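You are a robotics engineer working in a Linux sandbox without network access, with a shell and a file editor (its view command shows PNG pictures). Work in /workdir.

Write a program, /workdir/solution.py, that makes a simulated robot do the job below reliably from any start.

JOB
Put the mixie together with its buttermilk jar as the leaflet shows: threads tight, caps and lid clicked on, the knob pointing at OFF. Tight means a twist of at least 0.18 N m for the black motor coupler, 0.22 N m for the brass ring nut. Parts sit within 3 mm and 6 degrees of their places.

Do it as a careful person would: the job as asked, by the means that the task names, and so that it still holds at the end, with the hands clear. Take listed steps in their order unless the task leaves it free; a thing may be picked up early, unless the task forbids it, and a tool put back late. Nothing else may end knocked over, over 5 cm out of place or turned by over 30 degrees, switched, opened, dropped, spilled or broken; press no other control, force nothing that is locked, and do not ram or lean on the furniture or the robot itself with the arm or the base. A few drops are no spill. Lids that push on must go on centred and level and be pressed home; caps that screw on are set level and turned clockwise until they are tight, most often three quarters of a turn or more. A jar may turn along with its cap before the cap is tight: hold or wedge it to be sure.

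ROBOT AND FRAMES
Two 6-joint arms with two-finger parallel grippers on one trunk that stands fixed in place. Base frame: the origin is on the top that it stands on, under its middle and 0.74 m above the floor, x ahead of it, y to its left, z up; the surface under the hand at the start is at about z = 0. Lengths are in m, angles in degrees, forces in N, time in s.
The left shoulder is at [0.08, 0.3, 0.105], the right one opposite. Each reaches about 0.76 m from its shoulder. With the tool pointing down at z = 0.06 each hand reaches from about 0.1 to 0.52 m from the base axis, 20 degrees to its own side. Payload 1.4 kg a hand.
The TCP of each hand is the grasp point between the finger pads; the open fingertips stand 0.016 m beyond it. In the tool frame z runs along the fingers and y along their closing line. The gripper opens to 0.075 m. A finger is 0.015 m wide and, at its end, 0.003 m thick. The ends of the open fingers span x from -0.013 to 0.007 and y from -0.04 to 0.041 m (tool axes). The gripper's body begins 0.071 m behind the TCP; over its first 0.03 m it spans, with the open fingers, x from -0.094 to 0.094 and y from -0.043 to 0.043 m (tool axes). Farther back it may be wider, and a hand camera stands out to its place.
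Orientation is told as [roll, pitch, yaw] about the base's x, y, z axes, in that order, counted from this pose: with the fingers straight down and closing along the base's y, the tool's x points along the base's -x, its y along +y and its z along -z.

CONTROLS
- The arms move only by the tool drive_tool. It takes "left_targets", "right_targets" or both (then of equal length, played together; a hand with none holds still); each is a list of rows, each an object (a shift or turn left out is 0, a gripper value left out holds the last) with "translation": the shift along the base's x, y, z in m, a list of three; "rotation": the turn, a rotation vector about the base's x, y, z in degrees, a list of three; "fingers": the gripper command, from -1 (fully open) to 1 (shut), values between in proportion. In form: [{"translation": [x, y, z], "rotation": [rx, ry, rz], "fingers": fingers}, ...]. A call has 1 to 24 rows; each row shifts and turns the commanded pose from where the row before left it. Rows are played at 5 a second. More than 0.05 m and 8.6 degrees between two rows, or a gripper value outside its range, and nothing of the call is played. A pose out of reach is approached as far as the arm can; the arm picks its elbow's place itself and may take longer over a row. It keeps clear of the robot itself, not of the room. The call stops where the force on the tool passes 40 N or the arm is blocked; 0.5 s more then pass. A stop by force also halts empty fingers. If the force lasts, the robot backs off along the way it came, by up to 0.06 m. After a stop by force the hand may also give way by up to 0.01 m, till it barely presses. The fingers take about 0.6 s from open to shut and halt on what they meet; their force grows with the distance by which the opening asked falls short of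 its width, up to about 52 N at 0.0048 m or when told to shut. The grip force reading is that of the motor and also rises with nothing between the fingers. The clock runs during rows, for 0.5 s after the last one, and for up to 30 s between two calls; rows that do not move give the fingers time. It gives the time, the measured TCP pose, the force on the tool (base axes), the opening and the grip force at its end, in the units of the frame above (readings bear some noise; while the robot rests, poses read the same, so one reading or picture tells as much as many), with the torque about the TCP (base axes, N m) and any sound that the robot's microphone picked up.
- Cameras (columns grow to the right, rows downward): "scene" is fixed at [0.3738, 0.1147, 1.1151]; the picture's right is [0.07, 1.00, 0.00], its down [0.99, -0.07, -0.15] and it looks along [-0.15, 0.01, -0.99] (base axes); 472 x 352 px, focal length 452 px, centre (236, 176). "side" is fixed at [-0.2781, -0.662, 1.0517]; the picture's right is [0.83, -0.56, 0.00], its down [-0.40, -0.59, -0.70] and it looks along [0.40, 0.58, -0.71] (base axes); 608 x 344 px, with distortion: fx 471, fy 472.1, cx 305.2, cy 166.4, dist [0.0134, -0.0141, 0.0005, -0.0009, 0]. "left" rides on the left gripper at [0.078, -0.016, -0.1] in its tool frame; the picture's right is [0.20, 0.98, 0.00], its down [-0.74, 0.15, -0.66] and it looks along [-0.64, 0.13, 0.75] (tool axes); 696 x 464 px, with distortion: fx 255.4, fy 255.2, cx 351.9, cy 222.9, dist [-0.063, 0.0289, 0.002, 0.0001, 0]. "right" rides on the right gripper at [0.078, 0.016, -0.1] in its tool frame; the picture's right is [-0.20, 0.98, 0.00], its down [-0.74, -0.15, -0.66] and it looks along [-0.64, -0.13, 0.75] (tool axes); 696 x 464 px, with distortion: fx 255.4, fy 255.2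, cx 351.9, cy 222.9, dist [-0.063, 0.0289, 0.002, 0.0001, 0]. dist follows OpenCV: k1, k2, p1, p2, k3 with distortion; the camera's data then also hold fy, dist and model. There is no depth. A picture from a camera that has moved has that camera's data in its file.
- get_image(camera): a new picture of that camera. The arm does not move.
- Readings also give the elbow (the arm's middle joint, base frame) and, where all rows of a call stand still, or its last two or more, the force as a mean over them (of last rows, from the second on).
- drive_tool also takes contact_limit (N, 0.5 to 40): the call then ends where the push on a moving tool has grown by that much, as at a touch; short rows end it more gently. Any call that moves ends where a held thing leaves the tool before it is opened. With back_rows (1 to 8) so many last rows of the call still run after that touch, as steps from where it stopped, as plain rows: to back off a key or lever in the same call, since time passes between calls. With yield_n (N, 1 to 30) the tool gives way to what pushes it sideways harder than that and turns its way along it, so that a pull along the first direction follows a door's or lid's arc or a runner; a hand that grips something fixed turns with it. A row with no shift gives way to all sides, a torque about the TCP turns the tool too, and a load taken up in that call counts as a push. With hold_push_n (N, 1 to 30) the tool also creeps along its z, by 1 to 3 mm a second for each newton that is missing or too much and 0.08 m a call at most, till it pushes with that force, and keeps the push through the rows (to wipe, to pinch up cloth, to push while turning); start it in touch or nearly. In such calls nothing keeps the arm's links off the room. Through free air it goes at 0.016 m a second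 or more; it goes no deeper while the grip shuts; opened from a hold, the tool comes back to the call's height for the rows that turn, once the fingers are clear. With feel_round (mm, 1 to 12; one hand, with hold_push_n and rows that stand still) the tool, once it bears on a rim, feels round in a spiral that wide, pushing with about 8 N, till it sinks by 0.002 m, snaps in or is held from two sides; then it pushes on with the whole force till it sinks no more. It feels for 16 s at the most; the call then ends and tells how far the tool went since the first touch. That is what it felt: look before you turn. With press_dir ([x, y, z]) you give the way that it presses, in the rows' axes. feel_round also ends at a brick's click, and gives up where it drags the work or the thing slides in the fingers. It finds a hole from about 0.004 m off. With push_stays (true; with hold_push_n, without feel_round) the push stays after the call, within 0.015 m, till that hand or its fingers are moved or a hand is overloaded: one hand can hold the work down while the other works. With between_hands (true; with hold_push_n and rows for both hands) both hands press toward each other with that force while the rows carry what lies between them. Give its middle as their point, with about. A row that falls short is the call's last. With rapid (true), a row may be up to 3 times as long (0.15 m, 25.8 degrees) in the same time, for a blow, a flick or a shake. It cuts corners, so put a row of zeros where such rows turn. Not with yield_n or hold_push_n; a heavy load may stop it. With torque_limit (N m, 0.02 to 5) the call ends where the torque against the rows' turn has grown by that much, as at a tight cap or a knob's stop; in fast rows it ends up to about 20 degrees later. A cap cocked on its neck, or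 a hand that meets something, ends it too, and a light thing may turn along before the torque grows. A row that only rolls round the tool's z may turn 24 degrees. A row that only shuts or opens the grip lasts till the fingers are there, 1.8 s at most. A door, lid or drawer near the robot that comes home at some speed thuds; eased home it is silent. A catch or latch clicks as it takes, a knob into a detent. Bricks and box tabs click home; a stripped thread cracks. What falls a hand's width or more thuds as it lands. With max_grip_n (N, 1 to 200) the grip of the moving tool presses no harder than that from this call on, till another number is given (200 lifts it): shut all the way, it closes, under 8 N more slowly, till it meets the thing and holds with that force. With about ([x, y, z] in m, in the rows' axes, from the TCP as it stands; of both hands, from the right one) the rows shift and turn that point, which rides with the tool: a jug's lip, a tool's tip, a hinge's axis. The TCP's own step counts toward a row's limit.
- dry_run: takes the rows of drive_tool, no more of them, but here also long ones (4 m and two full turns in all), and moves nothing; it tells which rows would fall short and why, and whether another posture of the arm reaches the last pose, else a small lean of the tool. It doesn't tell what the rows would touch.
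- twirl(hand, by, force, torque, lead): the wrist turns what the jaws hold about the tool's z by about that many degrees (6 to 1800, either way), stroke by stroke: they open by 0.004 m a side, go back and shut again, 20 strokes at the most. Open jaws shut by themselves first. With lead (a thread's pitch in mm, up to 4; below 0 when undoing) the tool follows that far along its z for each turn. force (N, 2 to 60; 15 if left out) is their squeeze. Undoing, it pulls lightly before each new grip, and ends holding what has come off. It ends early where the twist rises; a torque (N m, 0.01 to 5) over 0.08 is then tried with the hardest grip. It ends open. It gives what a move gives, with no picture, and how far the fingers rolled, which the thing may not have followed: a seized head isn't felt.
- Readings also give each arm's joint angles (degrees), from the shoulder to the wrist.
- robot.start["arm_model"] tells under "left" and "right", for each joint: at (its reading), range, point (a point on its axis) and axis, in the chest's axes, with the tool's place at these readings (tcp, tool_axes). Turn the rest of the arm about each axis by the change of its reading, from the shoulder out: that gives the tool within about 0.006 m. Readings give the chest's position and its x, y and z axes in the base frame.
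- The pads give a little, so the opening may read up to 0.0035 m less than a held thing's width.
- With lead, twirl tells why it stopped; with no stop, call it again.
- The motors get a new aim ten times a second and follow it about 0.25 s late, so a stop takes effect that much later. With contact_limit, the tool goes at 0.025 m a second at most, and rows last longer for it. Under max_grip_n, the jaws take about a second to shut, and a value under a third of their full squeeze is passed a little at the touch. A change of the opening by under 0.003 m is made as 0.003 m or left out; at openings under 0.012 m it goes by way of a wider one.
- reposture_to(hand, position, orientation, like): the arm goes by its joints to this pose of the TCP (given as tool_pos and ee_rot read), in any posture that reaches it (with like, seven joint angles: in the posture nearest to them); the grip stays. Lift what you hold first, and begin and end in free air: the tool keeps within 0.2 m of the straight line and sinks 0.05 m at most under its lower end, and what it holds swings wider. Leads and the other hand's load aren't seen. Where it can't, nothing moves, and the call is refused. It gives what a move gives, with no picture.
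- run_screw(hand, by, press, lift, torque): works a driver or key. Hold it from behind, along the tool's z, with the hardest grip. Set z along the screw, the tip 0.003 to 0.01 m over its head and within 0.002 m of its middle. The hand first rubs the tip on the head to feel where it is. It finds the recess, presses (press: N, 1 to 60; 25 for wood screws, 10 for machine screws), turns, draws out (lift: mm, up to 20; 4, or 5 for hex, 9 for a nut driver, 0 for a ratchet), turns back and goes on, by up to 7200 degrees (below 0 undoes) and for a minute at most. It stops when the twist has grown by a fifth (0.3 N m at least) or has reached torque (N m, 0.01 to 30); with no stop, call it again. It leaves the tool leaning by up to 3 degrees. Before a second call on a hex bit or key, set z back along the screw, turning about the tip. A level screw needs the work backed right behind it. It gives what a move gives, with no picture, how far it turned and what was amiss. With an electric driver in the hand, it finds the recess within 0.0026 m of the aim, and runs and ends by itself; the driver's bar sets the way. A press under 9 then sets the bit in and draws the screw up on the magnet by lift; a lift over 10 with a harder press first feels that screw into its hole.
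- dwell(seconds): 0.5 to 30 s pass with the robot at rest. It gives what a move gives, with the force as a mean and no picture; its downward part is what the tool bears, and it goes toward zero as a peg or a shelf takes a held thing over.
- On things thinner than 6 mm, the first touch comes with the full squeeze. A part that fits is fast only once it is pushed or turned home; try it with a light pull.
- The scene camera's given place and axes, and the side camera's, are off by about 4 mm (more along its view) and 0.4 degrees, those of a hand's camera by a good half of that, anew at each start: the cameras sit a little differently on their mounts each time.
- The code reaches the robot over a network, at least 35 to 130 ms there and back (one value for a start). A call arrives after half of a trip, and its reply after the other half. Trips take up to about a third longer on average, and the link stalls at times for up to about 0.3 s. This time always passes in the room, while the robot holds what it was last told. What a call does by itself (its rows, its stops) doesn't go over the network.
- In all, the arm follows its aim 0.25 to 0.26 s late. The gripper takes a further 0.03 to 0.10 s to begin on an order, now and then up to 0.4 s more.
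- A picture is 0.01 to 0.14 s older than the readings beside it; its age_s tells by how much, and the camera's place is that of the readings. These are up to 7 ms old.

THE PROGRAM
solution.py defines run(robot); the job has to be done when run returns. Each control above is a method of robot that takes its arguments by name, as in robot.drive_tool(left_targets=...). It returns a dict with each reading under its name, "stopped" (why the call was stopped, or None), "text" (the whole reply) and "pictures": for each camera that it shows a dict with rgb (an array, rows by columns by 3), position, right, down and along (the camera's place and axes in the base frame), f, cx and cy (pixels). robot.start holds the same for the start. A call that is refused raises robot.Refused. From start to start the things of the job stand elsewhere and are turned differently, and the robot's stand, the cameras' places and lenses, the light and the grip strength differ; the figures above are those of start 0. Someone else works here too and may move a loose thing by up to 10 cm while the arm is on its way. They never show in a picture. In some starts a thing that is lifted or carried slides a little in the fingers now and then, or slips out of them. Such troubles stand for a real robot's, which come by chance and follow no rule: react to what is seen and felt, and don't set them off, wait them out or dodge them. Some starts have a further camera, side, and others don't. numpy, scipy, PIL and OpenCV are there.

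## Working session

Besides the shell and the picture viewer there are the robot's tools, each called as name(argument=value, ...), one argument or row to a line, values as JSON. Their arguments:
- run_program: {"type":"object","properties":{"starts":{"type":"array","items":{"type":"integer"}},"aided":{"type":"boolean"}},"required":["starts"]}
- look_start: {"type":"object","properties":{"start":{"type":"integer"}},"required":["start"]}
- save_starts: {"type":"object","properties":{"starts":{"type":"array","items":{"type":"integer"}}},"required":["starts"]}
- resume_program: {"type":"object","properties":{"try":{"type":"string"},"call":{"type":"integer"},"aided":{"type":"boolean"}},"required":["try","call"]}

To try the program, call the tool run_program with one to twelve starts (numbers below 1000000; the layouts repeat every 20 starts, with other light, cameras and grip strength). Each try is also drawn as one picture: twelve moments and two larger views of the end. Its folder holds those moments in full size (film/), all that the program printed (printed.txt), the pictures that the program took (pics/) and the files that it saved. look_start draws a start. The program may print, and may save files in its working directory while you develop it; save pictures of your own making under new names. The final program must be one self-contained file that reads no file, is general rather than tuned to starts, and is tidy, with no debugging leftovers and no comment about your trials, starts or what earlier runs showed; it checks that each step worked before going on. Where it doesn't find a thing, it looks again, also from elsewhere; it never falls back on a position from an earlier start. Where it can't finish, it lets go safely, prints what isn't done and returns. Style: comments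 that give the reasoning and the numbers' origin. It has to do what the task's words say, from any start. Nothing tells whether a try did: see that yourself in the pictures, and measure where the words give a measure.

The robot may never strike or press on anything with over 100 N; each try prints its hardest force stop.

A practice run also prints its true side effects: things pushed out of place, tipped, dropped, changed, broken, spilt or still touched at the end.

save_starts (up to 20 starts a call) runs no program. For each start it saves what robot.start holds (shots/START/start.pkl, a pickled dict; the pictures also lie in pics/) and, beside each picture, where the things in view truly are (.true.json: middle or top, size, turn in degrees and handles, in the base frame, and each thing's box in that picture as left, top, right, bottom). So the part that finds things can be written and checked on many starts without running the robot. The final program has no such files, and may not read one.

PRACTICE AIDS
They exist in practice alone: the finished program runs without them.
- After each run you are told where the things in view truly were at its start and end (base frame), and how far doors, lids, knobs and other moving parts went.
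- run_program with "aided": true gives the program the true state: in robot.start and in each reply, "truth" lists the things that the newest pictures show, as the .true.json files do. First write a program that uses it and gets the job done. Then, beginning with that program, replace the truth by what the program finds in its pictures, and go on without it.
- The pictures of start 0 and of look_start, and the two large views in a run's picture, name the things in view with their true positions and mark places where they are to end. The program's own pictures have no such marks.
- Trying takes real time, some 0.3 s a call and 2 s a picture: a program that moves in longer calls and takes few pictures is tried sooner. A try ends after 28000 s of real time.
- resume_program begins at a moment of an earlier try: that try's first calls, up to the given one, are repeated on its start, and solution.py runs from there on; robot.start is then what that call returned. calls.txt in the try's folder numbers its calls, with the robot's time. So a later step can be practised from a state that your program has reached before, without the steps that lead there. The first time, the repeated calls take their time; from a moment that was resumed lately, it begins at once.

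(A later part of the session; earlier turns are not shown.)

```bash
cd /workdir && dev/lgs 019_start5 | grep -v '^settle\|^relook' | cut -c1-200 | tail -90
```

```text
FIND coupler
look 170 coup:0.02 knob:0.97 spac:0.92 seal:0.97 moto:0.02 shie:0.02 | tilt[0.2 0.1] yaw 48.5 rel [0.2 0.1 112.1] TRUE [430 -325 112] top 131 tilt 0 yaw -91.0
look 173 coup:0.09 nut:0.05 moto:0.10 shie:0.02 whip:0.08 spin:0.09 | tilt[0.2 0.1] yaw 48.5 rel [0.2 0.1 112.1] TRUE [430 -325 112] top 131 tilt 0 yaw -91.0
look 175 knob:0.93 spac:0.90 seal:0.89 moto:0.02 | tilt[0.2 0.1] yaw 48.5 rel [0.2 0.1 112.1] TRUE [430 -325 112] top 131 tilt 0 yaw -91.0
look 177 lid:0.09 nut:0.03 moto:0.07 whip:0.03 | tilt[0.2 0.1] yaw 48.5 rel [0.2 0.1 112.1] TRUE [430 -325 112] top 131 tilt 0 yaw -91.0
look 179 jar:0.68 knob:0.91 foot:0.67 spac:0.98 moto:0.03 | tilt[0.2 0.1] yaw 48.5 rel [0.2 0.1 112.1] TRUE [430 -325 112] top 131 tilt 0 yaw -91.0
look 181 lid:0.11 nut:0.02 moto:0.07 cap:0.04 stop:0.16 whip:0.04 | tilt[0.2 0.1] yaw 48.5 rel [0.2 0.1 112.1] TRUE [430 -325 112] top 131 tilt 0 yaw -91.0
look 183 jar:0.76 knob:0.90 foot:0.89 spac:0.79 seal:0.83 | tilt[0.2 0.1] yaw 48.5 rel [0.2 0.1 112.1] TRUE [430 -325 112] top 131 tilt 0 yaw -91.0
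look 185 lid:0.12 nut:0.05 cap:0.01 stop:0.02 whip:0.05 spin:0.24 | tilt[0.2 0.1] yaw 48.5 rel [0.2 0.1 112.1] TRUE [430 -325 112] top 131 tilt 0 yaw -91.0
look 187 jar:0.74 knob:0.85 foot:0.84 spac:0.80 | tilt[0.2 0.1] yaw 48.5 rel [0.2 0.1 112.1] TRUE [430 -325 112] top 131 tilt 0 yaw -91.0
look 189 lid:0.07 nut:0.03 cap:0.03 stop:0.09 whip:0.03 spin:0.13 | tilt[0.2 0.1] yaw 48.5 rel [0.2 0.1 112.1] TRUE [430 -325 112] top 131 tilt 0 yaw -91.0
look 191 jar:0.77 knob:0.92 spac:0.89 seal:0.81 | jar [392.4 343.8 3.7] tilt[0.2 -0 ] yaw -1.2 TRUE [406.7 342.3 4 ] top 72 tilt 0 yaw -2.0
look 194 jar:0.77 foot:0.77 | tilt[0.2 0.1] yaw 48.5 rel [0.2 0.1 112.1] TRUE [430 -325 112] top 131 tilt 0 yaw -91.0
look 196 lid:0.17 nut:0.04 stop:0.15 whip:0.05 | lid [421.6 -210.7 3.1] tilt[0.1 -0.2] yaw -0.5 TRUE [378 -507 4] top 31 tilt 0 yaw -23.0
look 199 lid:0.16 cap:0.15 stop:0.19 whip:0.03 spin:0.19 | tilt[0.2 0.1] yaw 48.5 rel [0.2 0.1 112.1] TRUE [430 -325 112] top 131 tilt 0 yaw -91.0
look 201 jar:0.83 knob:0.92 | jar [392.3 343.8 3.7] tilt[0.2 -0 ] yaw -1.2 TRUE [406.7 342.3 4 ] top 72 tilt 0 yaw -2.0
look 203 lid:0.10 cap:0.01 stop:0.09 whip:0.04 | lid [421.6 -210.6 3.1] tilt[0.1 -0.2] yaw -0.4 TRUE [378 -507 4] top 31 tilt 0 yaw -23.0
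look 205 jar:0.78 foot:0.79 seal:0.88 | jar [392.3 343.8 3.7] tilt[0.2 -0.1] yaw -1.2 TRUE [406.7 342.3 4 ] top 72 tilt 0 yaw -2.0
look 207 cap:0.03 whip:0.04 spin:0.05 | cap [307.4 -348 3.5] tilt[-0 0] yaw 2.8 TRUE [222 -593 4] top 21 tilt 0 yaw -23.0
look 209 foot:0.80 | jar [392.3 343.9 3.7] tilt[0.2 -0.1] yaw -1.2 TRUE [406.7 342.3 4 ] top 72 tilt 0 yaw -2.0
look 211 | lid [421.7 -210.6 3.1] tilt[0.1 -0.2] yaw -0.4 TRUE [378 -507 4] top 31 tilt 0 yaw -23.0
## coupler: the coupler is nowhere to be seen
FIND coupler
look 216 coup:0.02 knob:0.95 spac:0.90 seal:0.93 moto:0.02 shie:0.02 | tilt[0.2 0.1] yaw 48.5 rel [0.2 0.1 112.1] TRUE [430 -325 112] top 131 tilt 0 yaw -91.0
look 219 coup:0.06 nut:0.05 moto:0.09 shie:0.02 whip:0.10 spin:0.12 | tilt[0.2 0.1] yaw 48.5 rel [0.2 0.1 112.1] TRUE [430 -325 112] top 131 tilt 0 yaw -91.0
look 221 knob:0.94 spac:0.90 seal:0.93 moto:0.02 | tilt[0.2 0.1] yaw 48.5 rel [0.2 0.1 112.1] TRUE [430 -325 112] top 131 tilt 0 yaw -91.0
look 223 lid:0.08 nut:0.03 moto:0.10 whip:0.04 | tilt[0.2 0.1] yaw 48.5 rel [0.2 0.1 112.1] TRUE [430 -325 112] top 131 tilt 0 yaw -91.0
look 225 jar:0.68 knob:0.92 foot:0.66 spac:0.98 moto:0.04 | tilt[0.2 0.1] yaw 48.5 rel [0.2 0.1 112.1] TRUE [430 -325 112] top 131 tilt 0 yaw -91.0
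look 227 lid:0.14 nut:0.03 moto:0.07 cap:0.09 stop:0.15 whip:0.03 | tilt[0.2 0.1] yaw 48.5 rel [0.2 0.1 112.1] TRUE [430 -325 112] top 131 tilt 0 yaw -91.0
look 229 jar:0.75 knob:0.90 foot:0.89 spac:0.82 seal:0.83 | tilt[0.2 0.1] yaw 48.5 rel [0.2 0.1 112.1] TRUE [430 -325 112] top 131 tilt 0 yaw -91.0
look 231 lid:0.14 nut:0.04 cap:0.02 stop:0.02 whip:0.04 spin:0.22 | tilt[0.2 0.1] yaw 48.5 rel [0.2 0.1 112.1] TRUE [430 -325 112] top 131 tilt 0 yaw -91.0
look 233 jar:0.74 knob:0.87 foot:0.86 spac:0.85 | tilt[0.2 0.1] yaw 48.5 rel [0.2 0.1 112.1] TRUE [430 -325 112] top 131 tilt 0 yaw -91.0
look 235 lid:0.08 nut:0.02 cap:0.02 stop:0.10 whip:0.02 spin:0.08 | tilt[0.2 0.1] yaw 48.5 rel [0.2 0.1 112.1] TRUE [430 -325 112] top 131 tilt 0 yaw -91.0
look 237 jar:0.78 knob:0.92 spac:0.86 seal:0.88 | jar [392.3 343.8 3.7] tilt[0.2 -0.1] yaw -1.2 TRUE [406.7 342.3 4 ] top 72 tilt 0 yaw -2.0
look 240 jar:0.77 foot:0.80 | tilt[0.2 0.1] yaw 48.5 rel [0.2 0.1 112.1] TRUE [430 -325 112] top 131 tilt 0 yaw -91.0
look 242 lid:0.18 nut:0.03 stop:0.11 whip:0.03 | lid [421.7 -210.6 3.1] tilt[0.1 -0.2] yaw -0.4 TRUE [378 -507 4] top 31 tilt 0 yaw -23.0
look 245 lid:0.11 cap:0.12 stop:0.17 whip:0.04 spin:0.12 | tilt[0.2 0.1] yaw 48.5 rel [0.2 0.1 112.1] TRUE [430 -325 112] top 131 tilt 0 yaw -91.0
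look 247 jar:0.81 knob:0.89 | jar [392.3 343.8 3.7] tilt[0.2 -0.1] yaw -1.2 TRUE [406.7 342.3 4 ] top 72 tilt 0 yaw -2.0
look 249 lid:0.09 cap:0.01 stop:0.13 | lid [421.7 -210.7 3.1] tilt[0.1 -0.2] yaw -0.4 TRUE [378 -507 4] top 31 tilt 0 yaw -23.0
look 251 jar:0.78 foot:0.78 spac:0.92 seal:0.91 | jar [392.2 343.8 3.8] tilt[0.2 -0.1] yaw -1.2 TRUE [406.7 342.3 4 ] top 72 tilt 0 yaw -2.0
look 253 cap:0.02 stop:0.01 whip:0.04 spin:0.05 | cap [307.4 -348 3.5] tilt[-0 0] yaw 2.8 TRUE [222 -593 4] top 21 tilt 0 yaw -23.0
look 255 foot:0.83 | jar [392.2 343.8 3.8] tilt[0.2 -0.1] yaw -1.2 TRUE [406.7 342.3 4 ] top 72 tilt 0 yaw -2.0
look 257 | lid [421.7 -210.6 3.1] tilt[0.1 -0.2] yaw -0.4 TRUE [378 -507 4] top 31 tilt 0 yaw -23.0
## coupler: the coupler is nowhere to be seen
FIND coupler
look 262 coup:0.02 knob:0.97 spac:0.95 seal:0.94 moto:0.02 shie:0.02 | tilt[0.2 0.1] yaw 48.5 rel [0.2 0.1 112.1] TRUE [430 -325 112] top 131 tilt 0 yaw -91.0
look 265 coup:0.04 nut:0.05 moto:0.09 shie:0.02 whip:0.09 spin:0.11 | tilt[0.2 0.1] yaw 48.5 rel [0.2 0.1 112.1] TRUE [430 -325 112] top 131 tilt 0 yaw -91.0
look 268 knob:0.94 spac:0.88 seal:0.96 moto:0.02 | tilt[0.2 0.1] yaw 48.5 rel [0.2 0.1 112.1] TRUE [430 -325 112] top 131 tilt 0 yaw -91.0
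look 270 lid:0.08 nut:0.03 moto:0.07 whip:0.05 | tilt[0.2 0.1] yaw 48.5 rel [0.2 0.1 112.1] TRUE [430 -325 112] top 131 tilt 0 yaw -91.0
look 272 jar:0.67 knob:0.94 foot:0.68 spac:0.98 moto:0.02 | tilt[0.2 0.1] yaw 48.5 rel [0.2 0.1 112.1] TRUE [430 -325 112] top 131 tilt 0 yaw -91.0
look 274 lid:0.12 nut:0.02 moto:0.05 cap:0.07 stop:0.21 whip:0.04 | tilt[0.2 0.1] yaw 48.5 rel [0.2 0.1 112.1] TRUE [430 -325 112] top 131 tilt 0 yaw -91.0
look 276 jar:0.75 knob:0.94 foot:0.89 spac:0.82 seal:0.80 | tilt[0.2 0.1] yaw 48.5 rel [0.2 0.1 112.1] TRUE [430 -325 112] top 131 tilt 0 yaw -91.0
look 278 lid:0.17 nut:0.05 cap:0.02 stop:0.02 whip:0.05 spin:0.23 | tilt[0.2 0.1] yaw 48.5 rel [0.2 0.1 112.1] TRUE [430 -325 112] top 131 tilt 0 yaw -91.0
look 280 jar:0.74 knob:0.91 foot:0.86 spac:0.85 | tilt[0.2 0.1] yaw 48.5 rel [0.2 0.1 112.1] TRUE [430 -325 112] top 131 tilt 0 yaw -91.0
look 282 lid:0.07 nut:0.03 cap:0.03 stop:0.09 whip:0.03 spin:0.08 | tilt[0.2 0.1] yaw 48.5 rel [0.2 0.1 112.1] TRUE [430 -325 112] top 131 tilt 0 yaw -91.0
look 284 jar:0.78 knob:0.91 spac:0.96 seal:0.79 | jar [392.3 343.8 3.7] tilt[0.2 -0.1] yaw -1.2 TRUE [406.7 342.3 4 ] top 72 tilt 0 yaw -2.0
look 287 jar:0.77 foot:0.78 | tilt[0.2 0.1] yaw 48.5 rel [0.2 0.1 112.1] TRUE [430 -325 112] top 131 tilt 0 yaw -91.0
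look 289 lid:0.17 nut:0.03 stop:0.11 whip:0.05 | lid [421.7 -210.7 3.2] tilt[0.1 -0.2] yaw -0.4 TRUE [378 -507 4] top 31 tilt 0 yaw -23.0
look 292 lid:0.13 cap:0.16 stop:0.20 whip:0.04 spin:0.18 | tilt[0.2 0.1] yaw 48.5 rel [0.2 0.1 112.1] TRUE [430 -325 112] top 131 tilt 0 yaw -91.0
look 294 jar:0.82 knob:0.92 | jar [392.2 343.9 3.7] tilt[0.2 -0.1] yaw -1.2 TRUE [406.7 342.3 4 ] top 72 tilt 0 yaw -2.0
look 296 lid:0.08 cap:0.02 stop:0.12 | lid [421.7 -210.6 3.1] tilt[0.1 -0.2] yaw -0.4 TRUE [378 -507 4] top 31 tilt 0 yaw -23.0
look 298 jar:0.77 foot:0.78 seal:0.87 | jar [392.3 343.9 3.8] tilt[0.2 -0.1] yaw -1.2 TRUE [406.7 342.3 4 ] top 72 tilt 0 yaw -2.0
look 300 cap:0.02 whip:0.05 spin:0.04 | cap [307.5 -348 3.5] tilt[-0 0] yaw 2.8 TRUE [222 -593 4] top 21 tilt 0 yaw -23.0
look 302 foot:0.81 | jar [392.3 343.9 3.8] tilt[0.2 -0.1] yaw -1.2 TRUE [406.7 342.3 4 ] top 72 tilt 0 yaw -2.0
look 304 | lid [421.7 -210.6 3.2] tilt[0.1 -0.2] yaw -0.4 TRUE [378 -507 4] top 31 tilt 0 yaw -23.0
## coupler: the coupler is nowhere to be seen
FIND coupler
look 309 coup:0.02 knob:0.95 spac:0.87 seal:0.97 moto:0.02 shie:0.01 | tilt[0.2 0.1] yaw 48.5 rel [0.2 0.1 112.1] TRUE [430 -325 112] top 131 tilt 0 yaw -91.0
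look 312 coup:0.06 nut:0.05 moto:0.09 shie:0.02 whip:0.08 spin:0.11 | tilt[0.2 0.1] yaw 48.5 rel [0.2 0.1 112.1] TRUE [430 -325 112] top 131 tilt 0 yaw -91.0
look 314 knob:0.94 spac:0.83 seal:0.94 moto:0.02 | tilt[0.2 0.1] yaw 48.5 rel [0.2 0.1 112.1] TRUE [430 -325 112] top 131 tilt 0 yaw -91.0
look 316 lid:0.08 nut:0.03 moto:0.08 whip:0.04 | tilt[0.2 0.1] yaw 48.5 rel [0.2 0.1 112.1] TRUE [430 -325 112] top 131 tilt 0 yaw -91.0
look 318 jar:0.67 knob:0.96 foot:0.65 spac:0.98 moto:0.02 | tilt[0.2 0.1] yaw 48.5 rel [0.2 0.1 112.1] TRUE [430 -325 112] top 131 tilt 0 yaw -91.0
look 320 lid:0.12 nut:0.03 moto:0.09 cap:0.09 stop:0.13 whip:0.04 | tilt[0.2 0.1] yaw 48.5 rel [0.2 0.1 112.1] TRUE [430 -325 112] top 131 tilt 0 yaw -91.0
look 322 jar:0.75 knob:0.91 foot:0.90 spac:0.82 seal:0.80 | tilt[0.2 0.1] yaw 48.5 rel [0.2 0.1 112.1] TRUE [430 -325 112] top 131 tilt 0 yaw -91.0
look 324 lid:0.12 nut:0.04 cap:0.03 stop:0.02 whip:0.04 spin:0.25 | tilt[0.2 0.1] yaw 48.5 rel [0.2 0.1 112.1] TRUE [430 -325 112] top 131 tilt 0 yaw -91.0
look 326 jar:0.76 knob:0.93 foot:0.85 spac:0.81 | tilt[0.2 0.1] yaw 48.5 rel [0.2 0.1 112.1] TRUE [430 -325 112] top 131 tilt 0 yaw -91.0
look 328 lid:0.08 nut:0.03 cap:0.01 stop:0.05 whip:0.04 spin:0.12 | tilt[0.2 0.1] yaw 48.5 rel [0.2 0.1 112.1] TRUE [430 -325 112] top 131 tilt 0 yaw -91.0
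look 330 jar:0.78 knob:0.91 spac:0.96 seal:0.73 | jar [392.3 343.9 3.7] tilt[0.2 -0.1] yaw -1.2 TRUE [406.7 342.3 4 ] top 72 tilt 0 yaw -2.0
look 333 jar:0.76 foot:0.77 | tilt[0.2 0.1] yaw 48.5 rel [0.2 0.1 112.1] TRUE [430 -325 112] top 131 tilt 0 yaw -91.0
look 335 lid:0.16 nut:0.03 stop:0.15 whip:0.05 | lid [421.7 -210.7 3.2] tilt[0.1 -0.2] yaw -0.4 TRUE [378 -507 4] top 31 tilt 0 yaw -23.0
look 338 lid:0.13 cap:0.14 stop:0.16 whip:0.03 spin:0.17 | tilt[0.2 0.1] yaw 48.5 rel [0.2 0.1 112.1] TRUE [430 -325 112] top 131 tilt 0 yaw -91.0
look 340 jar:0.81 knob:0.90 | jar [392.3 343.9 3.7] tilt[0.2 -0.1] yaw -1.2 TRUE [406.7 342.3 4 ] top 72 tilt 0 yaw -2.0
look 342 lid:0.08 stop:0.12 | lid [421.7 -210.7 3.2] tilt[0.1 -0.2] yaw -0.4 TRUE [378 -507 4] top 31 tilt 0 yaw -23.0
look 344 jar:0.74 foot:0.79 seal:0.82 | jar [392.3 343.9 3.8] tilt[0.2 -0.1] yaw -1.2 TRUE [406.7 342.3 4 ] top 72 tilt 0 yaw -2.0
look 346 cap:0.02 stop:0.01 whip:0.04 spin:0.04 | cap [307.5 -348.1 3.5] tilt[-0 0] yaw 2.8 TRUE [222 -593 4] top 21 tilt 0 yaw -23.0
look 348 foot:0.82 | jar [392.3 343.9 3.8] tilt[0.2 -0.1] yaw -1.2 TRUE [406.7 342.3 4 ] top 72 tilt 0 yaw -2.0
look 350 | lid [421.7 -210.6 3.2] tilt[0.1 -0.2] yaw -0.4 TRUE [378 -507 4] top 31 tilt 0 yaw -23.0
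## coupler: the coupler is nowhere to be seen
## GAVE UP the coupler is nowhere to be seen
## real 987 cpu 77
```

```bash
cd /workdir && n=$(grep -n 'out of the' runs/019_start5/calls.log | head -1 | cut -d: -f1); sed -n "$((n-14)),$((n+22))p" runs/019_start5/calls.log | grep -v '^#  relook' | cut -c1-230; grep -n 'grip \|CHECKP' runs/019_start5/calls.log | grep '#' | head
```

```text
103 t174.8 drive r n4 [1.7 2.6 15.] [1.6 -1.2 0.1] -> [293.6 12.8 137.5] [0.6 -11.1 50.6] F[-0.8 -2.6 -2.4] T[0.12 -0.05 -0.01] g31.0/20.6
104 image right
105 image left
#  look 105 0.5s coup:0.77 knob:0.94 foot:0.72 spac:0.90 seal:0.88 lid:0.78 moto:0.74 shie:0.82 fing:0.86 | coupler [286.2 4.4 112.5] tilt[ 0.2 -0. ] yaw 48.2 rel [ 0.1 0.1 112.5] TRUE [300. 4. 112.] top 131 tilt 0 yaw 45.0
#  CHECKPOINT coupler down 105 t 174.8 real 333
106 t178.5 drive r n8 [1.4 -2.2 -7.8] [-0.2 2.3 -56.2] {'torque_limit': 0.25} -> [296.1 13.9 137.3] [2.9 -9.7 -5.2] F[1.9 3.7 4.1] T[-0.17 0.05 0.08] g31.0/21.3
#  stroke 1 [-1.7 0.5 0.8] False
107 t179.7 drive r n3 [1.2 3.2 7.1] [1.3 -0.7 0.8] [0.01] -> [295.8 14.4 138.4] [3.1 -9.7 -5.1] F[0.3 0.4 0.4] T[-0.01 -0.01 0.02] g37.0/0.1
108 t183.5 drive r n16 [-2.8 -3.1 0.7] [-3.9 -5.8 111.1] -> [294.4 10.4 137.8] [-2.4 -9.8 106.7] F[0.1 -0.3 -1.2] T[0.01 0.0 0.0] g37.0/0.1
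109 image right
110 image left
#  look 110 0.5s coup:0.74 knob:0.91 foot:0.66 seal:0.94 moto:0.73 shie:0.69 fing:0.81 lid:0.73 | coupler [286.3 4.6 112.1] tilt[0.2 0.1] yaw 48.5 rel [ 0.2 0.1 112.1] TRUE [300. 4. 112.] top 131 tilt 0 yaw -9.0
111 t185.5 drive r n2 [0. 0. 0.] [0. 0. 0.] {'max_grip_n': 25} [1.0] -> [293.7 10.5 137.6] [-2.4 -9.9 106.9] F[1.8 1.6 -0.4] T[-0.04 0.06 -0.03] g31.1/21.1
## coupler: a pose is out of the right arm's reach
112 t186.7 drive l n3 [0.5 0.5 -0.6] [0.1 0.3 0.1] -> [244.6 112.3 134.3] [-45.3 4.4 30.5] F[0.7 0.2 -0.3] T[0.0 0.01 -0.01] g75.0/0.0
113 t187.8 drive r n3 [0.6 -1. -1.1] [-0.3 0.1 -0.2] -> [294.4 10. 137.3] [-2.4 -9.9 106.8] F[-0.9 -0.6 0.6] T[-0.04 0.05 -0.06] g31.1/21.2
114 t190.1 drive r n8 [0.5 -1.1 40.1] [1.6 -1.3 -0.1] -> [294.6 9.6 140.3] [0.6 -7.6 106.3] F[2.1 2.0 -12.4] T[-0.1 -0.08 0.01] g31.4/22.8
#  CHECKPOINT coupler 114 t 190.1 real 362
#  grip coupler left -53 8
115 t195.9 drive r n24 [-18.5 -521.3 38.1] [1. -11.6 -152.2] -> [352. -432.4 205.7] [-1.9 -18.9 -13.9] F[-0.6 0.7 0.1] T[-0.02 -0.01 0.0] g0.0/0.0 stopped in row 20 (right hand): the held thing left the tool; the commanded pose is
## coupler: the right arm was stopped: stopped in row 20 (right hand): the held thing left the tool; the commanded pose is now the measured one
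116 t197.0 drive l n3 [0.1 0. 0.] [-0. -0. 0.] -> [244.6 112.3 134.3] [-45.3 4.4 30.5] F[-0.9 0.9 0.0] T[-0.02 0.0 0.03] g75.0/0.0
117 t198.2 drive r n3 [-0. -0.1 0.] [0. -0. 0.] -> [352. -432.5 205.7] [-1.9 -18.9 -13.9] F[0.1 0.0 -0.2] T[0.01 0.0 0.01] g0.0/0.1
#  CHECKPOINT coupler 117 t 198.2 real 406
#  grip coupler left -53 8
118 t201.7 drive l n14 [48.2 -119.2 49.3] [45.7 -23.2 -74.1] [-0.12] -> [292.7 -6.2 184.6] [-1.2 -12.8 -51.5] F[-1.0 2.3 -2.3] T[-0.07 -0.03 0.01] g42.2/0.0
119 image left
#  look 119 0.1s coup:0.02 knob:0.93 nut:0.08 moto:0.02 shie:0.02 fing:0.94 | coupler [286.3 4.6 112.1] tilt[0.2 0.1] yaw 48.5 rel [ 0.2 0.1 112.1] TRUE [ 430. -325. 112.] top 131 tilt 0 yaw -91.0
## coupler: the coupler is not where it was
120 t203.5 drive l n3 [-0.1 0.6 0.8] [-0.4 0. 0.2] -> [292.9 -6.1 184.8] [-1.3 -12.9 -51.4] F[-0.3 0.0 0.8] T[0.0 0.01 -0.01] g42.2/0.0
121 t204.7 drive r n3 [-0. 0.1 -0.1] [-0. 0. -0.] -> [352. -432.4 205.6] [-1.9 -18.9 -13.9] F[0.1 0.1 -0.3] T[0.03 -0.03 0.01] g0.0/0.1
#  FIND coupler
122 t206.0 drive l n3 [0.2 0.1 0.2] [-0.1 0. 0.1] [-1.0] -> [293. -6. 184.8] [-1.3 -12.9 -51.4] F[-0.1 0.4 0.6] T[0.02 0.01 0.0] g75.0/0.1
123 image left
120:#  CHECKPOINT shield 22 t 41.9 real 79
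121:#  grip shield left -70 8
190:#  CHECKPOINT shield over 58 t 100.2 real 178
202:#  CHECKPOINT shield down 64 t 107.7 real 195
210:#  CHECKPOINT coupler 68 t 111.8 real 203
211:#  grip coupler right 5 8
262:#  CHECKPOINT coupler over 96 t 160.1 real 297
278:#  CHECKPOINT coupler down 105 t 174.8 real 333
291:#  CHECKPOINT coupler 114 t 190.1 real 362
292:#  grip coupler left -53 8
```

```bash
cd /workdir && for s in 0 1 2 3 4 19; do echo == $s; grep '^##\|HOME?\|FIND\|adopt.*xx\|JUMP' runs/019_start$s/calls.log | grep -v JUMP | sed 's/#  HOME? //' | cut -c1-120 | tr '\n' ';' | sed 's/  */ /g'; echo; grep -c JUMP runs/019_start$s/calls.log; done
```

```text
== 0
shield [-0.2 0.1 0.3] 0.3 0;coupler [0.3 0.2 0.2] 0.9 0;spindle [ 0.8 0. -0. ] 0.3 0;foot [-0. -0.1 0.7] 0.1 -1.3;## seal: the left arm was stopped: stopped in row 2 (left hand): the force on the tool passed its limit at 40 N (the rea;seal [-0.8 0.5 -0.4] 0.1 0;jar [-0.2 -0.8 1.1] 1.0 0.4;nut [0.3 0.1 0.2] 0.5 0;spacer [-0.7 1. 2. ] 2.1 0;whipper [-0.6 0.8 0.9] 0.4 0;cap [-0.1 1. 0.8] 0.9 0;lid [-0.2 -0.1 -0.4] 0.7 0;stopper [ 0.1 0.1 -0.3] 0.7 0;knob [-0.1 -0.5 0.3] 0.6 0.3;## DONE;## real 3293 cpu 241;
5
== 1
shield [-0.3 0.5 0.2] 0.3 0;coupler [0.4 0.3 0. ] 0.8 0;spindle [-0.2 -0.4 -0.2] 0.2 0;foot [-0.7 -0.6 0.6] 0.0 -0.3;seal [-1. 0.2 -0.3] 0.9 0;jar [0.9 0.3 0.9] 0.8 2.0;nut [ 0. -0. 0.1] 0.6 0;spacer [-1.1 0.1 1.4] 0.7 0;whipper [-0.4 0.6 0.8] 0.6 0;cap [-1. 0.3 0.8] 0.8 0;lid [ 0.1 -0.3 -0.5] 0.4 0;stopper [-0.2 0.1 -0.2] 0.3 0;knob [-0.1 -0.2 0.1] 0.3 0.0;## DONE;## real 3035 cpu 223;
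3
== 2
## shield: the shield was moved;shield [ 0.1 -0.3 -0.7] 1.0 0;coupler [ 0.4 0.2 -0. ] 1.0 0;spindle [ 0.2 0.1 -0.4] 0.0 0;foot [-0.7 -0.1 0.7] 0.0 -0.1;seal [-0. -0.5 -0. ] 1.4 0;jar [ 0.7 -0.2 1.3] 1.8 0.9;nut [ 0.1 -0.1 0.1] 0.1 0;spacer [-1.2 0.5 2.3] 1.7 0;## spacer: the spacer is not home;spacer [-0.1 0.1 0.4] 0.6 0;whipper [-0.6 -0.4 2.4] 0.8 0;## whipper: the whipper is not home;whipper [-1.5 0.1 3.2] 0.8 0;## whipper: the whipper is not home;whipper [-0.2 -0.7 2. ] 0.9 0;cap [-2. 0.6 2.6] 1.9 0;## cap: the cap is not home;cap [-1. 0.1 1.6] 0.2 0;lid [ 0.7 -0.9 0.1] 0.5 0;stopper [ 0.2 -0.1 -0.4] 0.8 0;knob [0.2 0.4 0.1] 0.2 0.8;## DONE;## real 4132 cpu 227;
6
== 3
shield [-0.6 0.1 0.3] 0.5 0;coupler [0.3 0.4 0.1] 0.7 0;spindle [ 1. -0.2 -0.1] 0.2 0;foot [-0. -0.4 0.8] 0.2 -0.0;seal [-0.5 -0.2 -0.3] 1.1 0;jar [-0.6 -0.2 0.8] 0.8 2.1;nut [-0.1 0. 0.1] 0.8 0;spacer [-1. 0.2 1.1] 0.9 0;whipper [-0.9 0.5 0.8] 0.6 0;cap [-1.3 0.6 0.7] 1.2 0;lid [ 0.1 -0.1 -0.6] 0.6 0;stopper [-0.1 0.2 -0.2] 0.3 0;knob [-0.2 -1.1 0.3] 0.3 0.3;## DONE;## real 3111 cpu 169;
8
== 4
shield [ 1. -0.9 -1.8] 0.1 0;coupler [ 0.5 0.1 -0.2] 1.3 0;spindle [ 0.6 -1. 0.5] 0.7 0;foot [-0.3 -0.6 1.1] 0.1 -0.1;seal [-0.6 -0.5 -0.3] 1.3 0;jar [-0.1 -0.7 2.1] 0.9 0.0;## jar: the jar is not home;jar [-0.4 -1.1 1.5] 1.1 0.3;nut [-0.3 0.2 1.2] 0.1 0;## spacer: the spacer is not where it was;# FIND spacer;spacer [ 0.6 -0.5 0.4] 0.6 0;whipper [-0.5 0.9 2.4] 0.8 0;## whipper: the whipper is not home;whipper [ 0.2 -0.4 1.6] 1.0 0;cap [-0.7 0.4 1.3] 0.7 0;lid [-0.3 -0.1 -0.5] 0.6 0;stopper [-0.1 0.8 1.3] 0.1 0;## stopper: the stopper is not home;stopper [ 0.2 -0.1 -0.5] 0.6 0;knob [-0.4 -0.8 0.2] 0.6 0.3;## DONE;## real 3431 cpu 190;
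9
== 19
shield [0.4 0.2 0.3] 0.5 0;coupler [0.3 0.1 0.1] 0.4 0;spindle [ 0.8 -0.2 0.1] 0.2 0;foot [-0.8 0.1 0.7] 0.2 -0.3;seal [-0.9 0.4 -1. ] 0.3 0;jar [ 0.6 -0.8 0.5] 0.2 0.4;## nut: the left arm was stopped: stopped in row 1 (left hand): the held thing left the tool; the commanded pose is now ;nut [-0. -0.4 -0.3] 0.2 0;spacer [-0.5 0.2 0.3] 0.3 0;whipper [ 0.1 -0.1 0.4] 0.3 0;cap [-0.1 -0.3 0.2] 0.9 0;lid [-0.1 -0.2 -0.3] 0.2 0;stopper [-0.3 0.1 -0.2] 0.5 0;knob [0.1 0.6 0.1] 0.2 -0.4;## DONE;## real 3275 cpu 240;
4
```

```bash
cd /workdir && cat src/p3_belief.py
```

```text
# ---------------------------------------------------------------- what is where
# One Kalman filter holds the arms' errors, the camera mounts and the poses of all parts. Every
# picture corrects it by the edges of the known shapes, so the arms are calibrated as they work.

def spread(shift_mm, turn_degrees):
    """Six standard deviations; each argument is one number or three."""
    return np.r_[np.broadcast_to(shift_mm, 3) * MM, np.radians(np.broadcast_to(turn_degrees, 3))]


def lever(axes, origin, point):
    """How `point` moves and turns when a frame at `origin` is nudged along and about `axes`."""
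    return np.block([[axes, -skew(point - origin) @ axes], [np.zeros((3, 3)), axes]])


class Body:
    """A frame with shapes that rides on its parent, or on the table if it has none."""

    def __init__(self, belief, name, shapes, parent, local, sd):
        self.belief, self.name, self.parent, self.local = belief, name, parent, local
        self.shapes = [s if isinstance(s, tuple) else (s, Pose()) for s in shapes]
        self.index = belief.add(self, sd)

    def base(self):
        return self.parent.pose() if self.parent else Pose()

    def pose(self):
        return self.base() @ self.local

    def jacobian(self, point):
        J = self.parent.jacobian(point) if self.parent else np.zeros((6, len(self.belief.P)))
        J[:, self.index] = lever(self.base().R, self.pose().p, point)
        return J

    def correct(self, d):
        self.local = self.local.nudged(d)

    def attach(self, parent):
        """Change the parent; the pose and all that is known about it stay."""
        pose = self.pose()
        before = self.jacobian(pose.p)
        self.parent = parent
        self.local = self.base().inv() @ pose
        after = self.jacobian(pose.p)
        own = after[:, self.index].copy()
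        after[:, self.index] = 0
        F = np.eye(len(self.belief.P))
        F[self.index] = np.linalg.solve(own, before - after)
        self.belief.P = F @ self.belief.P @ F.T

    def loosen(self, sd):
        """The body may have moved by this much (parent's axes)."""
        self.belief.P[self.index, self.index] += np.diag(sd ** 2)

    def reset(self, parent, local, sd):
        self.parent, self.local = parent, local
        self.belief.P[self.index] = 0
        self.belief.P[:, self.index] = 0
        self.loosen(sd)

    def expect(self, local, sd):
        """Take in that the body rests at this local pose, to within sd."""
        H = np.eye(len(self.belief.P))[self.index]
        self.belief.update(H, local.minus(self.local), np.diag(sd ** 2))

    def hides(self, eye, points, grow):
        hidden = np.zeros(len(points), bool)
        pose = self.pose()
        for shape, offset in self.shapes:
            if not isinstance(shape, Lines):
                back = (pose @ offset).inv()
                hidden |= shape.hides(back(eye), back(points), grow)
        return hidden


class Outline:
    """The visible edge points of one body in one picture."""

    def __init__(self, body, picture, points, tangents):
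        camera = picture.camera.pose()
        self.body, self.picture, self.points = body, picture, points
        q = camera.inv()(points)
        self.uv = picture.project(q)
        per_metre = np.stack([(picture.project(q + 1e-5 * axis) - self.uv) / 1e-5 for axis in camera.R], -1)
        along = unit(np.einsum('nij,nj->ni', per_metre, tangents))
        self.normal = np.c_[-along[:, 1], along[:, 0]]
        middle = points.mean(0)
        # Pixel motion for a nudge of the body against the camera, and that nudge for each state.
        self.flow = np.concatenate([per_metre, np.cross((points - middle)[:, None], per_metre)], -1)
        self.G = body.jacobian(middle) - picture.camera.jacobian(middle)
        # Blur and small errors of the shapes shift a whole outline, most of all in depth.
        sight = middle - camera.p
        pixel = np.linalg.norm(sight) / picture.focal[0]
        size = np.sqrt(((points - middle) ** 2).sum(1).mean())
        self.floor = np.diag(np.r_[[0.15 * pixel] * 3, [0.3 * pixel / size] * 3] ** 2)
        self.floor[:3, :3] += np.outer(sight, sight) * (0.25 * pixel / size) ** 2

    def measure(self, reach):
        """Distance in pixels from each point to the nearest clear edge, and that edge's weight."""
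        s = np.arange(-reach - 1, reach + 1.01, 0.5)
        across = self.uv[:, None] + s[:, None] * self.normal[:, None]
        along = (self.normal[:, ::-1] * [1, -1])[:, None]
        colour = sum(self.picture.sample(across + k * along) for k in (-1, 0, 1)) / 3
        slope = np.linalg.norm((colour[:, 2:] - colour[:, :-2]) @ OPPONENT, axis=-1)
        contrast = (slope / (colour[:, 1:-1].mean(-1) + 20))[:, 1:-1]
        peak = (slope[:, 1:-1] >= slope[:, 2:]) & (slope[:, 1:-1] > slope[:, :-2])
        strength = peak * contrast ** 2 / (contrast ** 2 + 0.06 ** 2)
        k = (strength * np.exp(-0.5 * (s[2:-2] / (0.6 * reach)) ** 2)).argmax(1)
        i = np.arange(len(k))
        a, b, c = slope[i, k], slope[i, k + 1], slope[i, k + 2]
        weight = strength[i, k]
        return np.where(weight > 0, s[k + 2] + 0.25 * (a - c) / np.minimum(a - 2 * b + c, -1e-6), 0), weight

    def agreement(self):
        distance, weight = self.measure(2)
        return float(np.mean(weight * (np.abs(distance) < 1)))

    def score(self, nudges):
        """Mean edge strength under the outline for each of many nudges."""
        pick = slice(None, None, 1 + len(self.uv) // 90)
        uv = self.uv[pick] + np.einsum('nij,kj->kni', self.flow[pick], nudges)
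        return self.picture.edge_strength(uv, self.normal[pick]).mean(1)


class Belief:
    def __init__(self):
        self.P = np.zeros((0, 0))
        self.frames = []
        self.random = np.random.default_rng(0)

    def add(self, frame, sd):
        n = len(self.P)
        self.P = block_diag(self.P, np.diag(np.asarray(sd) ** 2))
        self.frames.append(frame)
        return slice(n, len(self.P))

    def correct(self, d):
        for frame in self.frames:
            frame.correct(d[frame.index])

    def snapshot(self):
        return self.P.copy(), [dict(vars(frame)) for frame in self.frames]

    def restore(self, snapshot):
        self.P = snapshot[0].copy()
        for frame, values in zip(self.frames, snapshot[1]):
            vars(frame).update(values)

    def update(self, H, residual, noise):
        K = np.linalg.solve(H @ self.P @ H.T + noise, H @ self.P).T
        self.correct(K @ residual)
        self.shrink(K, H)

    def shrink(self, K, H):
        P = self.P - K @ (H @ self.P)
        self.P = (P + P.T) / 2

    def outlines(self, picture, bodies, solids):
        camera = picture.camera.pose()
        rows = [np.zeros((0, 7))]
        for k, body in enumerate(bodies):
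            pose = body.pose()
            for shape, offset in body.shapes:
                frame = pose @ offset
                eye = frame.inv()(camera.p)
                if not isinstance(shape, Convex):
                    points, tangents, _ = shape.edges(eye, 2.5 * np.linalg.norm(eye) / picture.focal[0])
                    rows.append(np.c_[frame(points), tangents @ frame.R.T, np.full(len(points), k)])
        rows = np.vstack(rows)
        rows = rows[picture.inside(camera.inv()(rows[:, :3]), 5)]
        for solid in solids:
            # Keep 1.5 mm away from the outline of another body, whose own edge would mislead.
            own = rows[:, 6] == (bodies.index(solid) if solid in bodies else -1)
            hidden = solid.hides(camera.p, rows[:, :3], 1.5 * MM)
            hidden[own] = solid.name != 'finger' and solid.hides(camera.p, rows[own, :3], 0.0)
            rows = rows[~hidden]
        groups = [(body, rows[rows[:, 6] == k]) for k, body in enumerate(bodies)]
        return [Outline(body, picture, r[:, :3], r[:, 3:6]) for body, r in groups if len(r) >= 10]

    def search(self, outlines):
        """Sample the present uncertainty for the state that lays the outlines on edges."""
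        G = np.vstack([o.G for o in outlines])
        pixels = block_diag(*[np.linalg.qr(o.flow.reshape(-1, 6) / np.sqrt(len(o.uv)), mode='r') for o in outlines])
        values, vectors = np.linalg.eigh(pixels @ G @ self.P @ G.T @ pixels.T)
        wide = values > 1.0
        if not wide.any():
            return np.zeros(len(self.P))
        modes = self.P @ G.T @ pixels.T @ vectors[:, wide] / np.sqrt(values[wide])
        nudges = (G @ modes).reshape(len(outlines), 6, -1)
        best = np.zeros((1, wide.sum()))
        cov = np.eye(wide.sum())
        for count in (2500, 1000, 600, 400, 400, 400) if values.max() > 9 else (400, 300, 200):
            tries = best[self.random.integers(len(best), size=count)]
            tries = np.vstack([best, tries + self.random.normal(size=tries.shape) @ np.linalg.cholesky(cov).T])
            score = sum(np.sqrt(len(o.uv)) * o.score(tries @ n.T) for o, n in zip(outlines, nudges))
            order = np.argsort(0.04 * (tries ** 2).sum(1) - score)
            best = tries[order[:6]]
            cov = 0.4 * np.atleast_2d(np.cov(tries[order[:25]].T)) + np.diag(0.2 / values[wide])
        return modes @ best[0]

    def fit(self, pictures, bodies, solids):
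        """Correct the state by these pictures; tells how well each body's outline agrees (0 to 1)."""
        def outlines(skip=()):
            return [o for p in pictures for o in self.outlines(p, bodies + p.fingers, solids)
                    if (o.body, o.picture) not in skip]

        seen = outlines()
        if not seen:
            return {}
        moved = self.search(seen)
        self.correct(moved)
        agreement, poor = {}, []
        for reach in (4, 2.5, 2):
            seen = outlines(poor)
            if reach == 2:
                agreement = {(o.body, o.picture): (o.agreement(), len(o.uv)) for o in seen}
                poor = [key for key, (a, _) in agreement.items() if a < 0.3]
                seen = [o for o in seen if (o.body, o.picture) not in poor]
            if not seen:
                self.correct(-moved)
                return {}
            edges = [(np.einsum('ni,nij->nj', o.normal, o.flow),) + o.measure(reach) for o in seen]
            step = np.zeros(len(self.P))
            for _ in range(3):
                H, z, noise = [], [], []
                for o, (A, distance, weight) in zip(seen, edges):
                    w = np.sqrt(weight / (1 + ((distance - A @ (o.G @ step)) / (0.3 * reach)) ** 2))
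                    Q, S = np.linalg.qr(A * w[:, None])
                    H.append(S @ o.G)
                    z.append(Q.T @ (w * distance))
                    noise.append(0.8 * np.eye(6) + S @ o.floor @ S.T)
                H = np.vstack(H)
                K = np.linalg.solve(H @ self.P @ H.T + block_diag(*noise), H @ self.P).T
                step = K @ (np.hstack(z) + H @ moved) - moved
            self.correct(step)
            moved = moved + step
        self.shrink(K, H)
        result = {}
        for (body, _), pair in agreement.items():
            result.setdefault(body.name, []).append(pair)
        return {name: float(np.average([a for a, _ in v], weights=[n for _, n in v])) for name, v in result.items()}
```

```bash
cd /workdir && cat dev/lg; echo; n=$(grep -n 'HOME? spacer' runs/019_start2/calls.log | head -1 | cut -d: -f1); sed -n "$((n-22)),$((n))p" runs/019_start2/calls.log | grep -v '^#  relook' | sed 's/  */ /g' | cut -c1-250
```

```text
#!/bin/bash
# lg RUN [from] [to] [width] : comment lines only unless A=1
f=$(ls -d /workdir/runs/$1* | head -1)/calls.log
awk -v a=${2:-0} -v b=${3:-99999} -v all=${A:-0} '/^[0-9]/{n=$1} n>=a&&n<=b&&$2!="image"&&(all||/^#/)' $f | sed -E 's/ (left|right)_mean force: \[[^]]*\]( \|)?//g; s/ fing:[0-9.]*//' | cut -c1-${4:-250}

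575 t992.3 drive l n5 [-0.1 -0.2 -6.5] [-0. 0. -0.] -> [337.6 115.3 181.9] [-1.5 -17.9 -30.9] F[1.2 -0.7 4.0] T[0.04 0.08 0.01] g19.0/16.3
# lower [0. 0.5 1.4] 0 4
576 t994.7 drive l n9 [-3.7 2.7 -3.8] [1.4 2.1 0.] -> [338.1 114.8 181.6] [-1.7 -17.1 -30.7] F[1.7 -1.3 3.5] T[0.05 0.07 -0.03] g19.0/16.2
577 t996.2 drive l n5 [-0.4 0.3 -5.3] [0.1 -0. 0.1] -> [337.9 114.8 181.3] [-1.7 -17.8 -30.7] F[1.3 -1.6 6.5] T[0.03 0.05 0.04] g19.0/16.4
# lower [ 0.3 -0.1 0.8] 4 6
578 t999.6 drive l n14 [0.4 -0.2 4.7] [0. -0. -0.2] -> [338.7 112.8 181.7] [-1.6 -17.7 -30.7] F[1.6 -0.8 4.4] T[0.01 0.02 -0.03] g19.0/16.8
579 t1001.2 drive l n5 [-4.7 3.2 -13.4] [1.5 2.1 0.1] -> [339.1 113.7 180.9] [-1.6 -18.1 -30.6] F[0.2 -1.1 10.1] T[0.05 -0.03 0.01] g19.0/16.1
# lower [ 1.6 -1.1 0.4] 8 10
580 t1002.8 drive l n5 [-4.4 3.1 -8.8] [1.5 2.1 0.] -> [339. 113.7 180.5] [-1.5 -18.1 -30.7] F[1.1 -2.3 13.8] T[0.06 0.04 0.02] g19.0/16.6
# lower [ 1.6 -0.9 -0. ] 12 14
581 t1004.1 drive l n4 [12.8 -9.4 32.9] [-4.4 -6.2 -0.] -> [338.1 114.3 184.9] [-1.7 -17.9 -30.5] F[0.3 -0.3 0.2] T[-0.05 -0.01 -0.01] g19.0/16.4
582 image left
583 image right
# look 583 0.2s knob:0.90 jar:0.44 foot:0.71 moto:0.66 spin:0.57 fing:0.54 | spacer [345.5 107.5 168.9] tilt[-0.4 0.5] yaw -41.6 rel [ 1.1 -0.3 169. ] TRUE [341. 109. 169.] top 177 tilt 0 yaw -36.0
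# CHECKPOINT spacer down 583 t 1004.1 real 2421
584 t1006.2 drive l n5 [0. 0.3 2.] [-0.6 -0.7 0.2] [0.2] -> [337.8 115.1 184.2] [-1.9 -17.8 -30.4] F[0.8 -1.9 0.4] T[0.03 -0.03 0.07] g30.0/0.1
585 t1009.3 drive l n12 [-1.4 1.8 74.3] [-3.5 -4.9 0.] -> [335.4 117. 259.] [-2.3 -24.1 -30.1] F[2.0 -1.0 2.5] T[0.01 -0.01 0.01] g30.0/0.1
586 image left
587 image right
# look 587 0.2s spac:0.79 jar:0.50 foot:0.73 nut:0.80 moto:0.78 spin:0.70 fing:0.93 | spacer [344.2 108.1 166.8] tilt[-1.1 0.9] yaw -41.6 rel [ -0.3 0.2 166.9] TRUE [341. 109. 165.] top 173 tilt 0 yaw -36.0
# HOME? spacer [-1.2 0.5 2.3] 1.7 0
```

```bash
cd /workdir && cat src/p2_parts.py | cut -c1-150
```

```text
# ---------------------------------------------------------------- the parts
# All sizes are in mm, measured from hand-camera pictures. A part's frame lies on its axis, at its
# lowest point; with all frames turned alike the mixie looks as in the leaflet.

def ring_of(radius, height, count=12, phase=0.0):
    a = np.radians(phase + np.arange(count) * 360.0 / count)
    return np.c_[radius * np.cos(a), radius * np.sin(a), np.full(count, height)]


def box(x, y, z):
    return Convex(np.array([[a, b, c] for a in x for b in y for c in z]) * MM)


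def thrice(pairs):
    return np.vstack([np.array(pairs, float) @ turn(Z, a).T for a in (0, 120, 240)])


def rod(radius, a, b):
    a, b = np.array(a, float), np.array(b, float)
    length = np.linalg.norm(b - a)
    shape = Lathe([(0, 0, '-'), (radius, 0, '-s'), (radius, length, '-'), (0, length, '-')])
    return shape, Pose(swing(Z, b - a), a * MM)


def rounded_square(half, corner, height):
    return np.vstack([ring_of(corner, height, 16) + [x, y, 0]
                      for x in (half - corner, corner - half) for y in (half - corner, corner - half)])


KNOB_X = -113.0
PANEL_Z = 42.0
SHAPES = {
    'motor': [
        Lathe([(0, 90, '-'), (55.8, 90, '-'), (55.8, 100, 'cs'), (55.8, 112, 'o'), (54, 113.9, 'o'),
               (47.9, 113.9, 'o'), (46.8, 112, 'o'), (46.8, 100, 'c'), (4, 100, '-'), (4, 108, '-'),
               (3, 108, '-'), (3, 117, '-'), (0, 117, '-')]),
        Lines(thrice([[(48, s * 6.5, 113.9), (53.5, s * 7.4, 113.9)] for s in (1, -1)])),
        Lines([[(-138, s * 40.3, 41), (-84, s * 40.3, 41)] for s in (1, -1)]),
        box((-141.5, -79), (-39.5, 39.5), (8, 40.5)),
        Convex(np.vstack([rounded_square(82, 50, 6), rounded_square(82, 50, 26),
                          rounded_square(71, 46, 88), rounded_square(63, 42, 99.3)]) * MM),
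        (Lathe([(0, 0, '-'), (2.8, 0, '-s'), (2.8, 9, 'o'), (1.8, 10, 'o'), (0, 10, '-')]),
         Pose(None, np.array([KNOB_X, 0, PANEL_Z]) * MM))],
    'shield': [Lathe([(4, 0, '-'), (18.8, 0.3, 'os'), (18.8, 7.3, 'o'), (18, 8, 'o'), (4, 8, 'c')])],
    'coupler': [Lathe([(3.1, 0, '-'), (15.8, 0, 'os'), (15.9, 19, 'c'), (11.3, 19, '-'), (10.3, 17.9, 'c'),
                       (10.3, 10.5, '-'), (3.1, 10.5, '-')])],
    'spindle': [Lathe([(0, 0, '-'), (9.7, 0.4, 'os'), (9.7, 9.3, '-'), (16.1, 9.3, 'os'), (16.1, 15, 'o'),
                       (4, 15, '-s'), (4, 68, '-'), (3, 68, '-s'), (3, 75, 'o'), (2, 76, 'o'), (0, 76, '-')])],
    'foot': [
        Lathe([(42, 0, '-'), (45.5, 0, 'os'), (45.5, 38, '-'), (49.9, 38, 'os'), (49.9, 47, 'c'),
               (45.9, 47, 'c'), (45.9, 43, '-'), (13, 43, '-'), (14.2, 54, '-s'), (14.2, 63.7, 'o'),
               (12, 65, '-'), (9.1, 65, 'c'), (4.2, 65, 'c'), (4.2, 40, '-'), (42, 40, '-')]),
        Lines(thrice([[(47.5, s * 5, 11), (54.5, s * 5, 11)] for s in (1, -1)]))],
    'seal': [Lathe([(14.4, 0, '-'), (25.8, 0, 'os'), (26.1, 4.3, 'o'), (25.4, 5, 'o'), (14.4, 5, 'c')])],
    'jar': [
        Lathe([(14.8, 2.5, 'o'), (46, 0, '-'), (50.1, 2, 'os'), (58, 64.5, '-'), (60, 66, 'f'), (59, 67.7, 'f'),
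               (56.5, 67.6, 'c'), (45, 4.3, '-'), (15.2, 4.3, 'o')]),
        rod(6, (0, -62, 49), (0, -82, 49)), rod(6, (0, -95, 12), (0, -95, 36))],
    'nut': [Lathe([(14.3, 0.5, 'o'), (21.9, 0.4, 'os'), (22, 10, 'o'), (21.3, 11, 'o'), (14.3, 11, 'c')])],
    'spacer': [Lathe([(4.3, 0, '-'), (9.9, 0.2, 'os'), (10, 7, 'c'), (9, 8, 'o'), (4.3, 8, 'o')])],
    'whipper': [Lathe([(4.1, 0, '-'), (27, 2.2, 'o'), (27.1, 2.7, 'o'), (8.8, 3.1, '-s'), (8.8, 11.2, 'o'),
                       (8.3, 12, 'o'), (4.1, 12, 'c')])],
    'cap': [Lathe([(0, 0, '-'), (10.9, 1, 'os'), (11.2, 9.5, 'os'), (9.4, 15.2, 'c'), (0, 17, '-')])],
    'lid': [Lathe([(50, 0, '-'), (55, 0, '-'), (55, 6.2, '-'), (62, 6.2, 'os'), (62.1, 10.1, 'o'),
                   (18, 15, '-s'), (18, 25, 'o'), (16.3, 27, 'o'), (11.2, 27, 'c'), (10, 12, '-')])],
    'stopper': [Lathe([(0, 0, '-'), (9.5, 0.5, 'os'), (9.5, 7.5, '-'), (15.7, 7.5, 'os'), (15.8, 17.8, 'os'),
                       (13, 21, 'c'), (0, 21, '-')])],
    'knob': [Lathe([(0, 0, '-'), (18.2, 0.3, 'os'), (18.1, 15.3, 'os'), (15.9, 17.9, 'o'), (0, 18, '-')]),
             Lines([[(1.5, s * 3.5, 18.1), (12, s * 0.8, 18.1)] for s in (1, -1)])],
}


def size_of(name):
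    """Radius and height in m."""
    return SHAPES[name][0].rz.max(0)


# A finger in its own frame: tool axes, with the pad at y = 0 and the back toward +y. It is a beak:
# nearly straight on the camera's side, with a wing that sweeps out toward -x.
FINGER_EDGES = np.array([[(-7.5, -0.4, 11.4), (-42.1, 1.7, -26.1)], [(-3, 0, 15), (5, 0, 14.9)],
                         [(6.5, 3.8, 9.1), (6.5, 7.5, -11.9)], [(6.7, 10.1, -18.5), (6.6, 22.9, -48.7)]])
FINGER_SECTIONS = [(15, -4.5, 6, 2.7), (-15, -32, 7, 8.2), (-48, -65, 8, 22.6), (-72, -94, 8, 23)]  # z, x, x, y
TIP = np.array([0.7, 0, 15.0]) * MM  # the middle between the fingertips, in the tool frame


def finger_shapes(side):
    slices = [np.array([(x, side * y, z) for x in (back, front) for y in (0, thick)]) * MM
              for z, back, front, thick in FINGER_SECTIONS]
    return [Lines(FINGER_EDGES * [1, side, 1])] + [Convex(np.vstack(s)) for s in zip(slices, slices[1:])]


def hand_shapes(camera_y):
    return [box((-94, 6), (-44, 44), (-92, -62)), box((-76, -12), (-32, 32), (-200, -90)),
            box((80, 100), (camera_y - 13, camera_y + 13), (-122, -103))]
```

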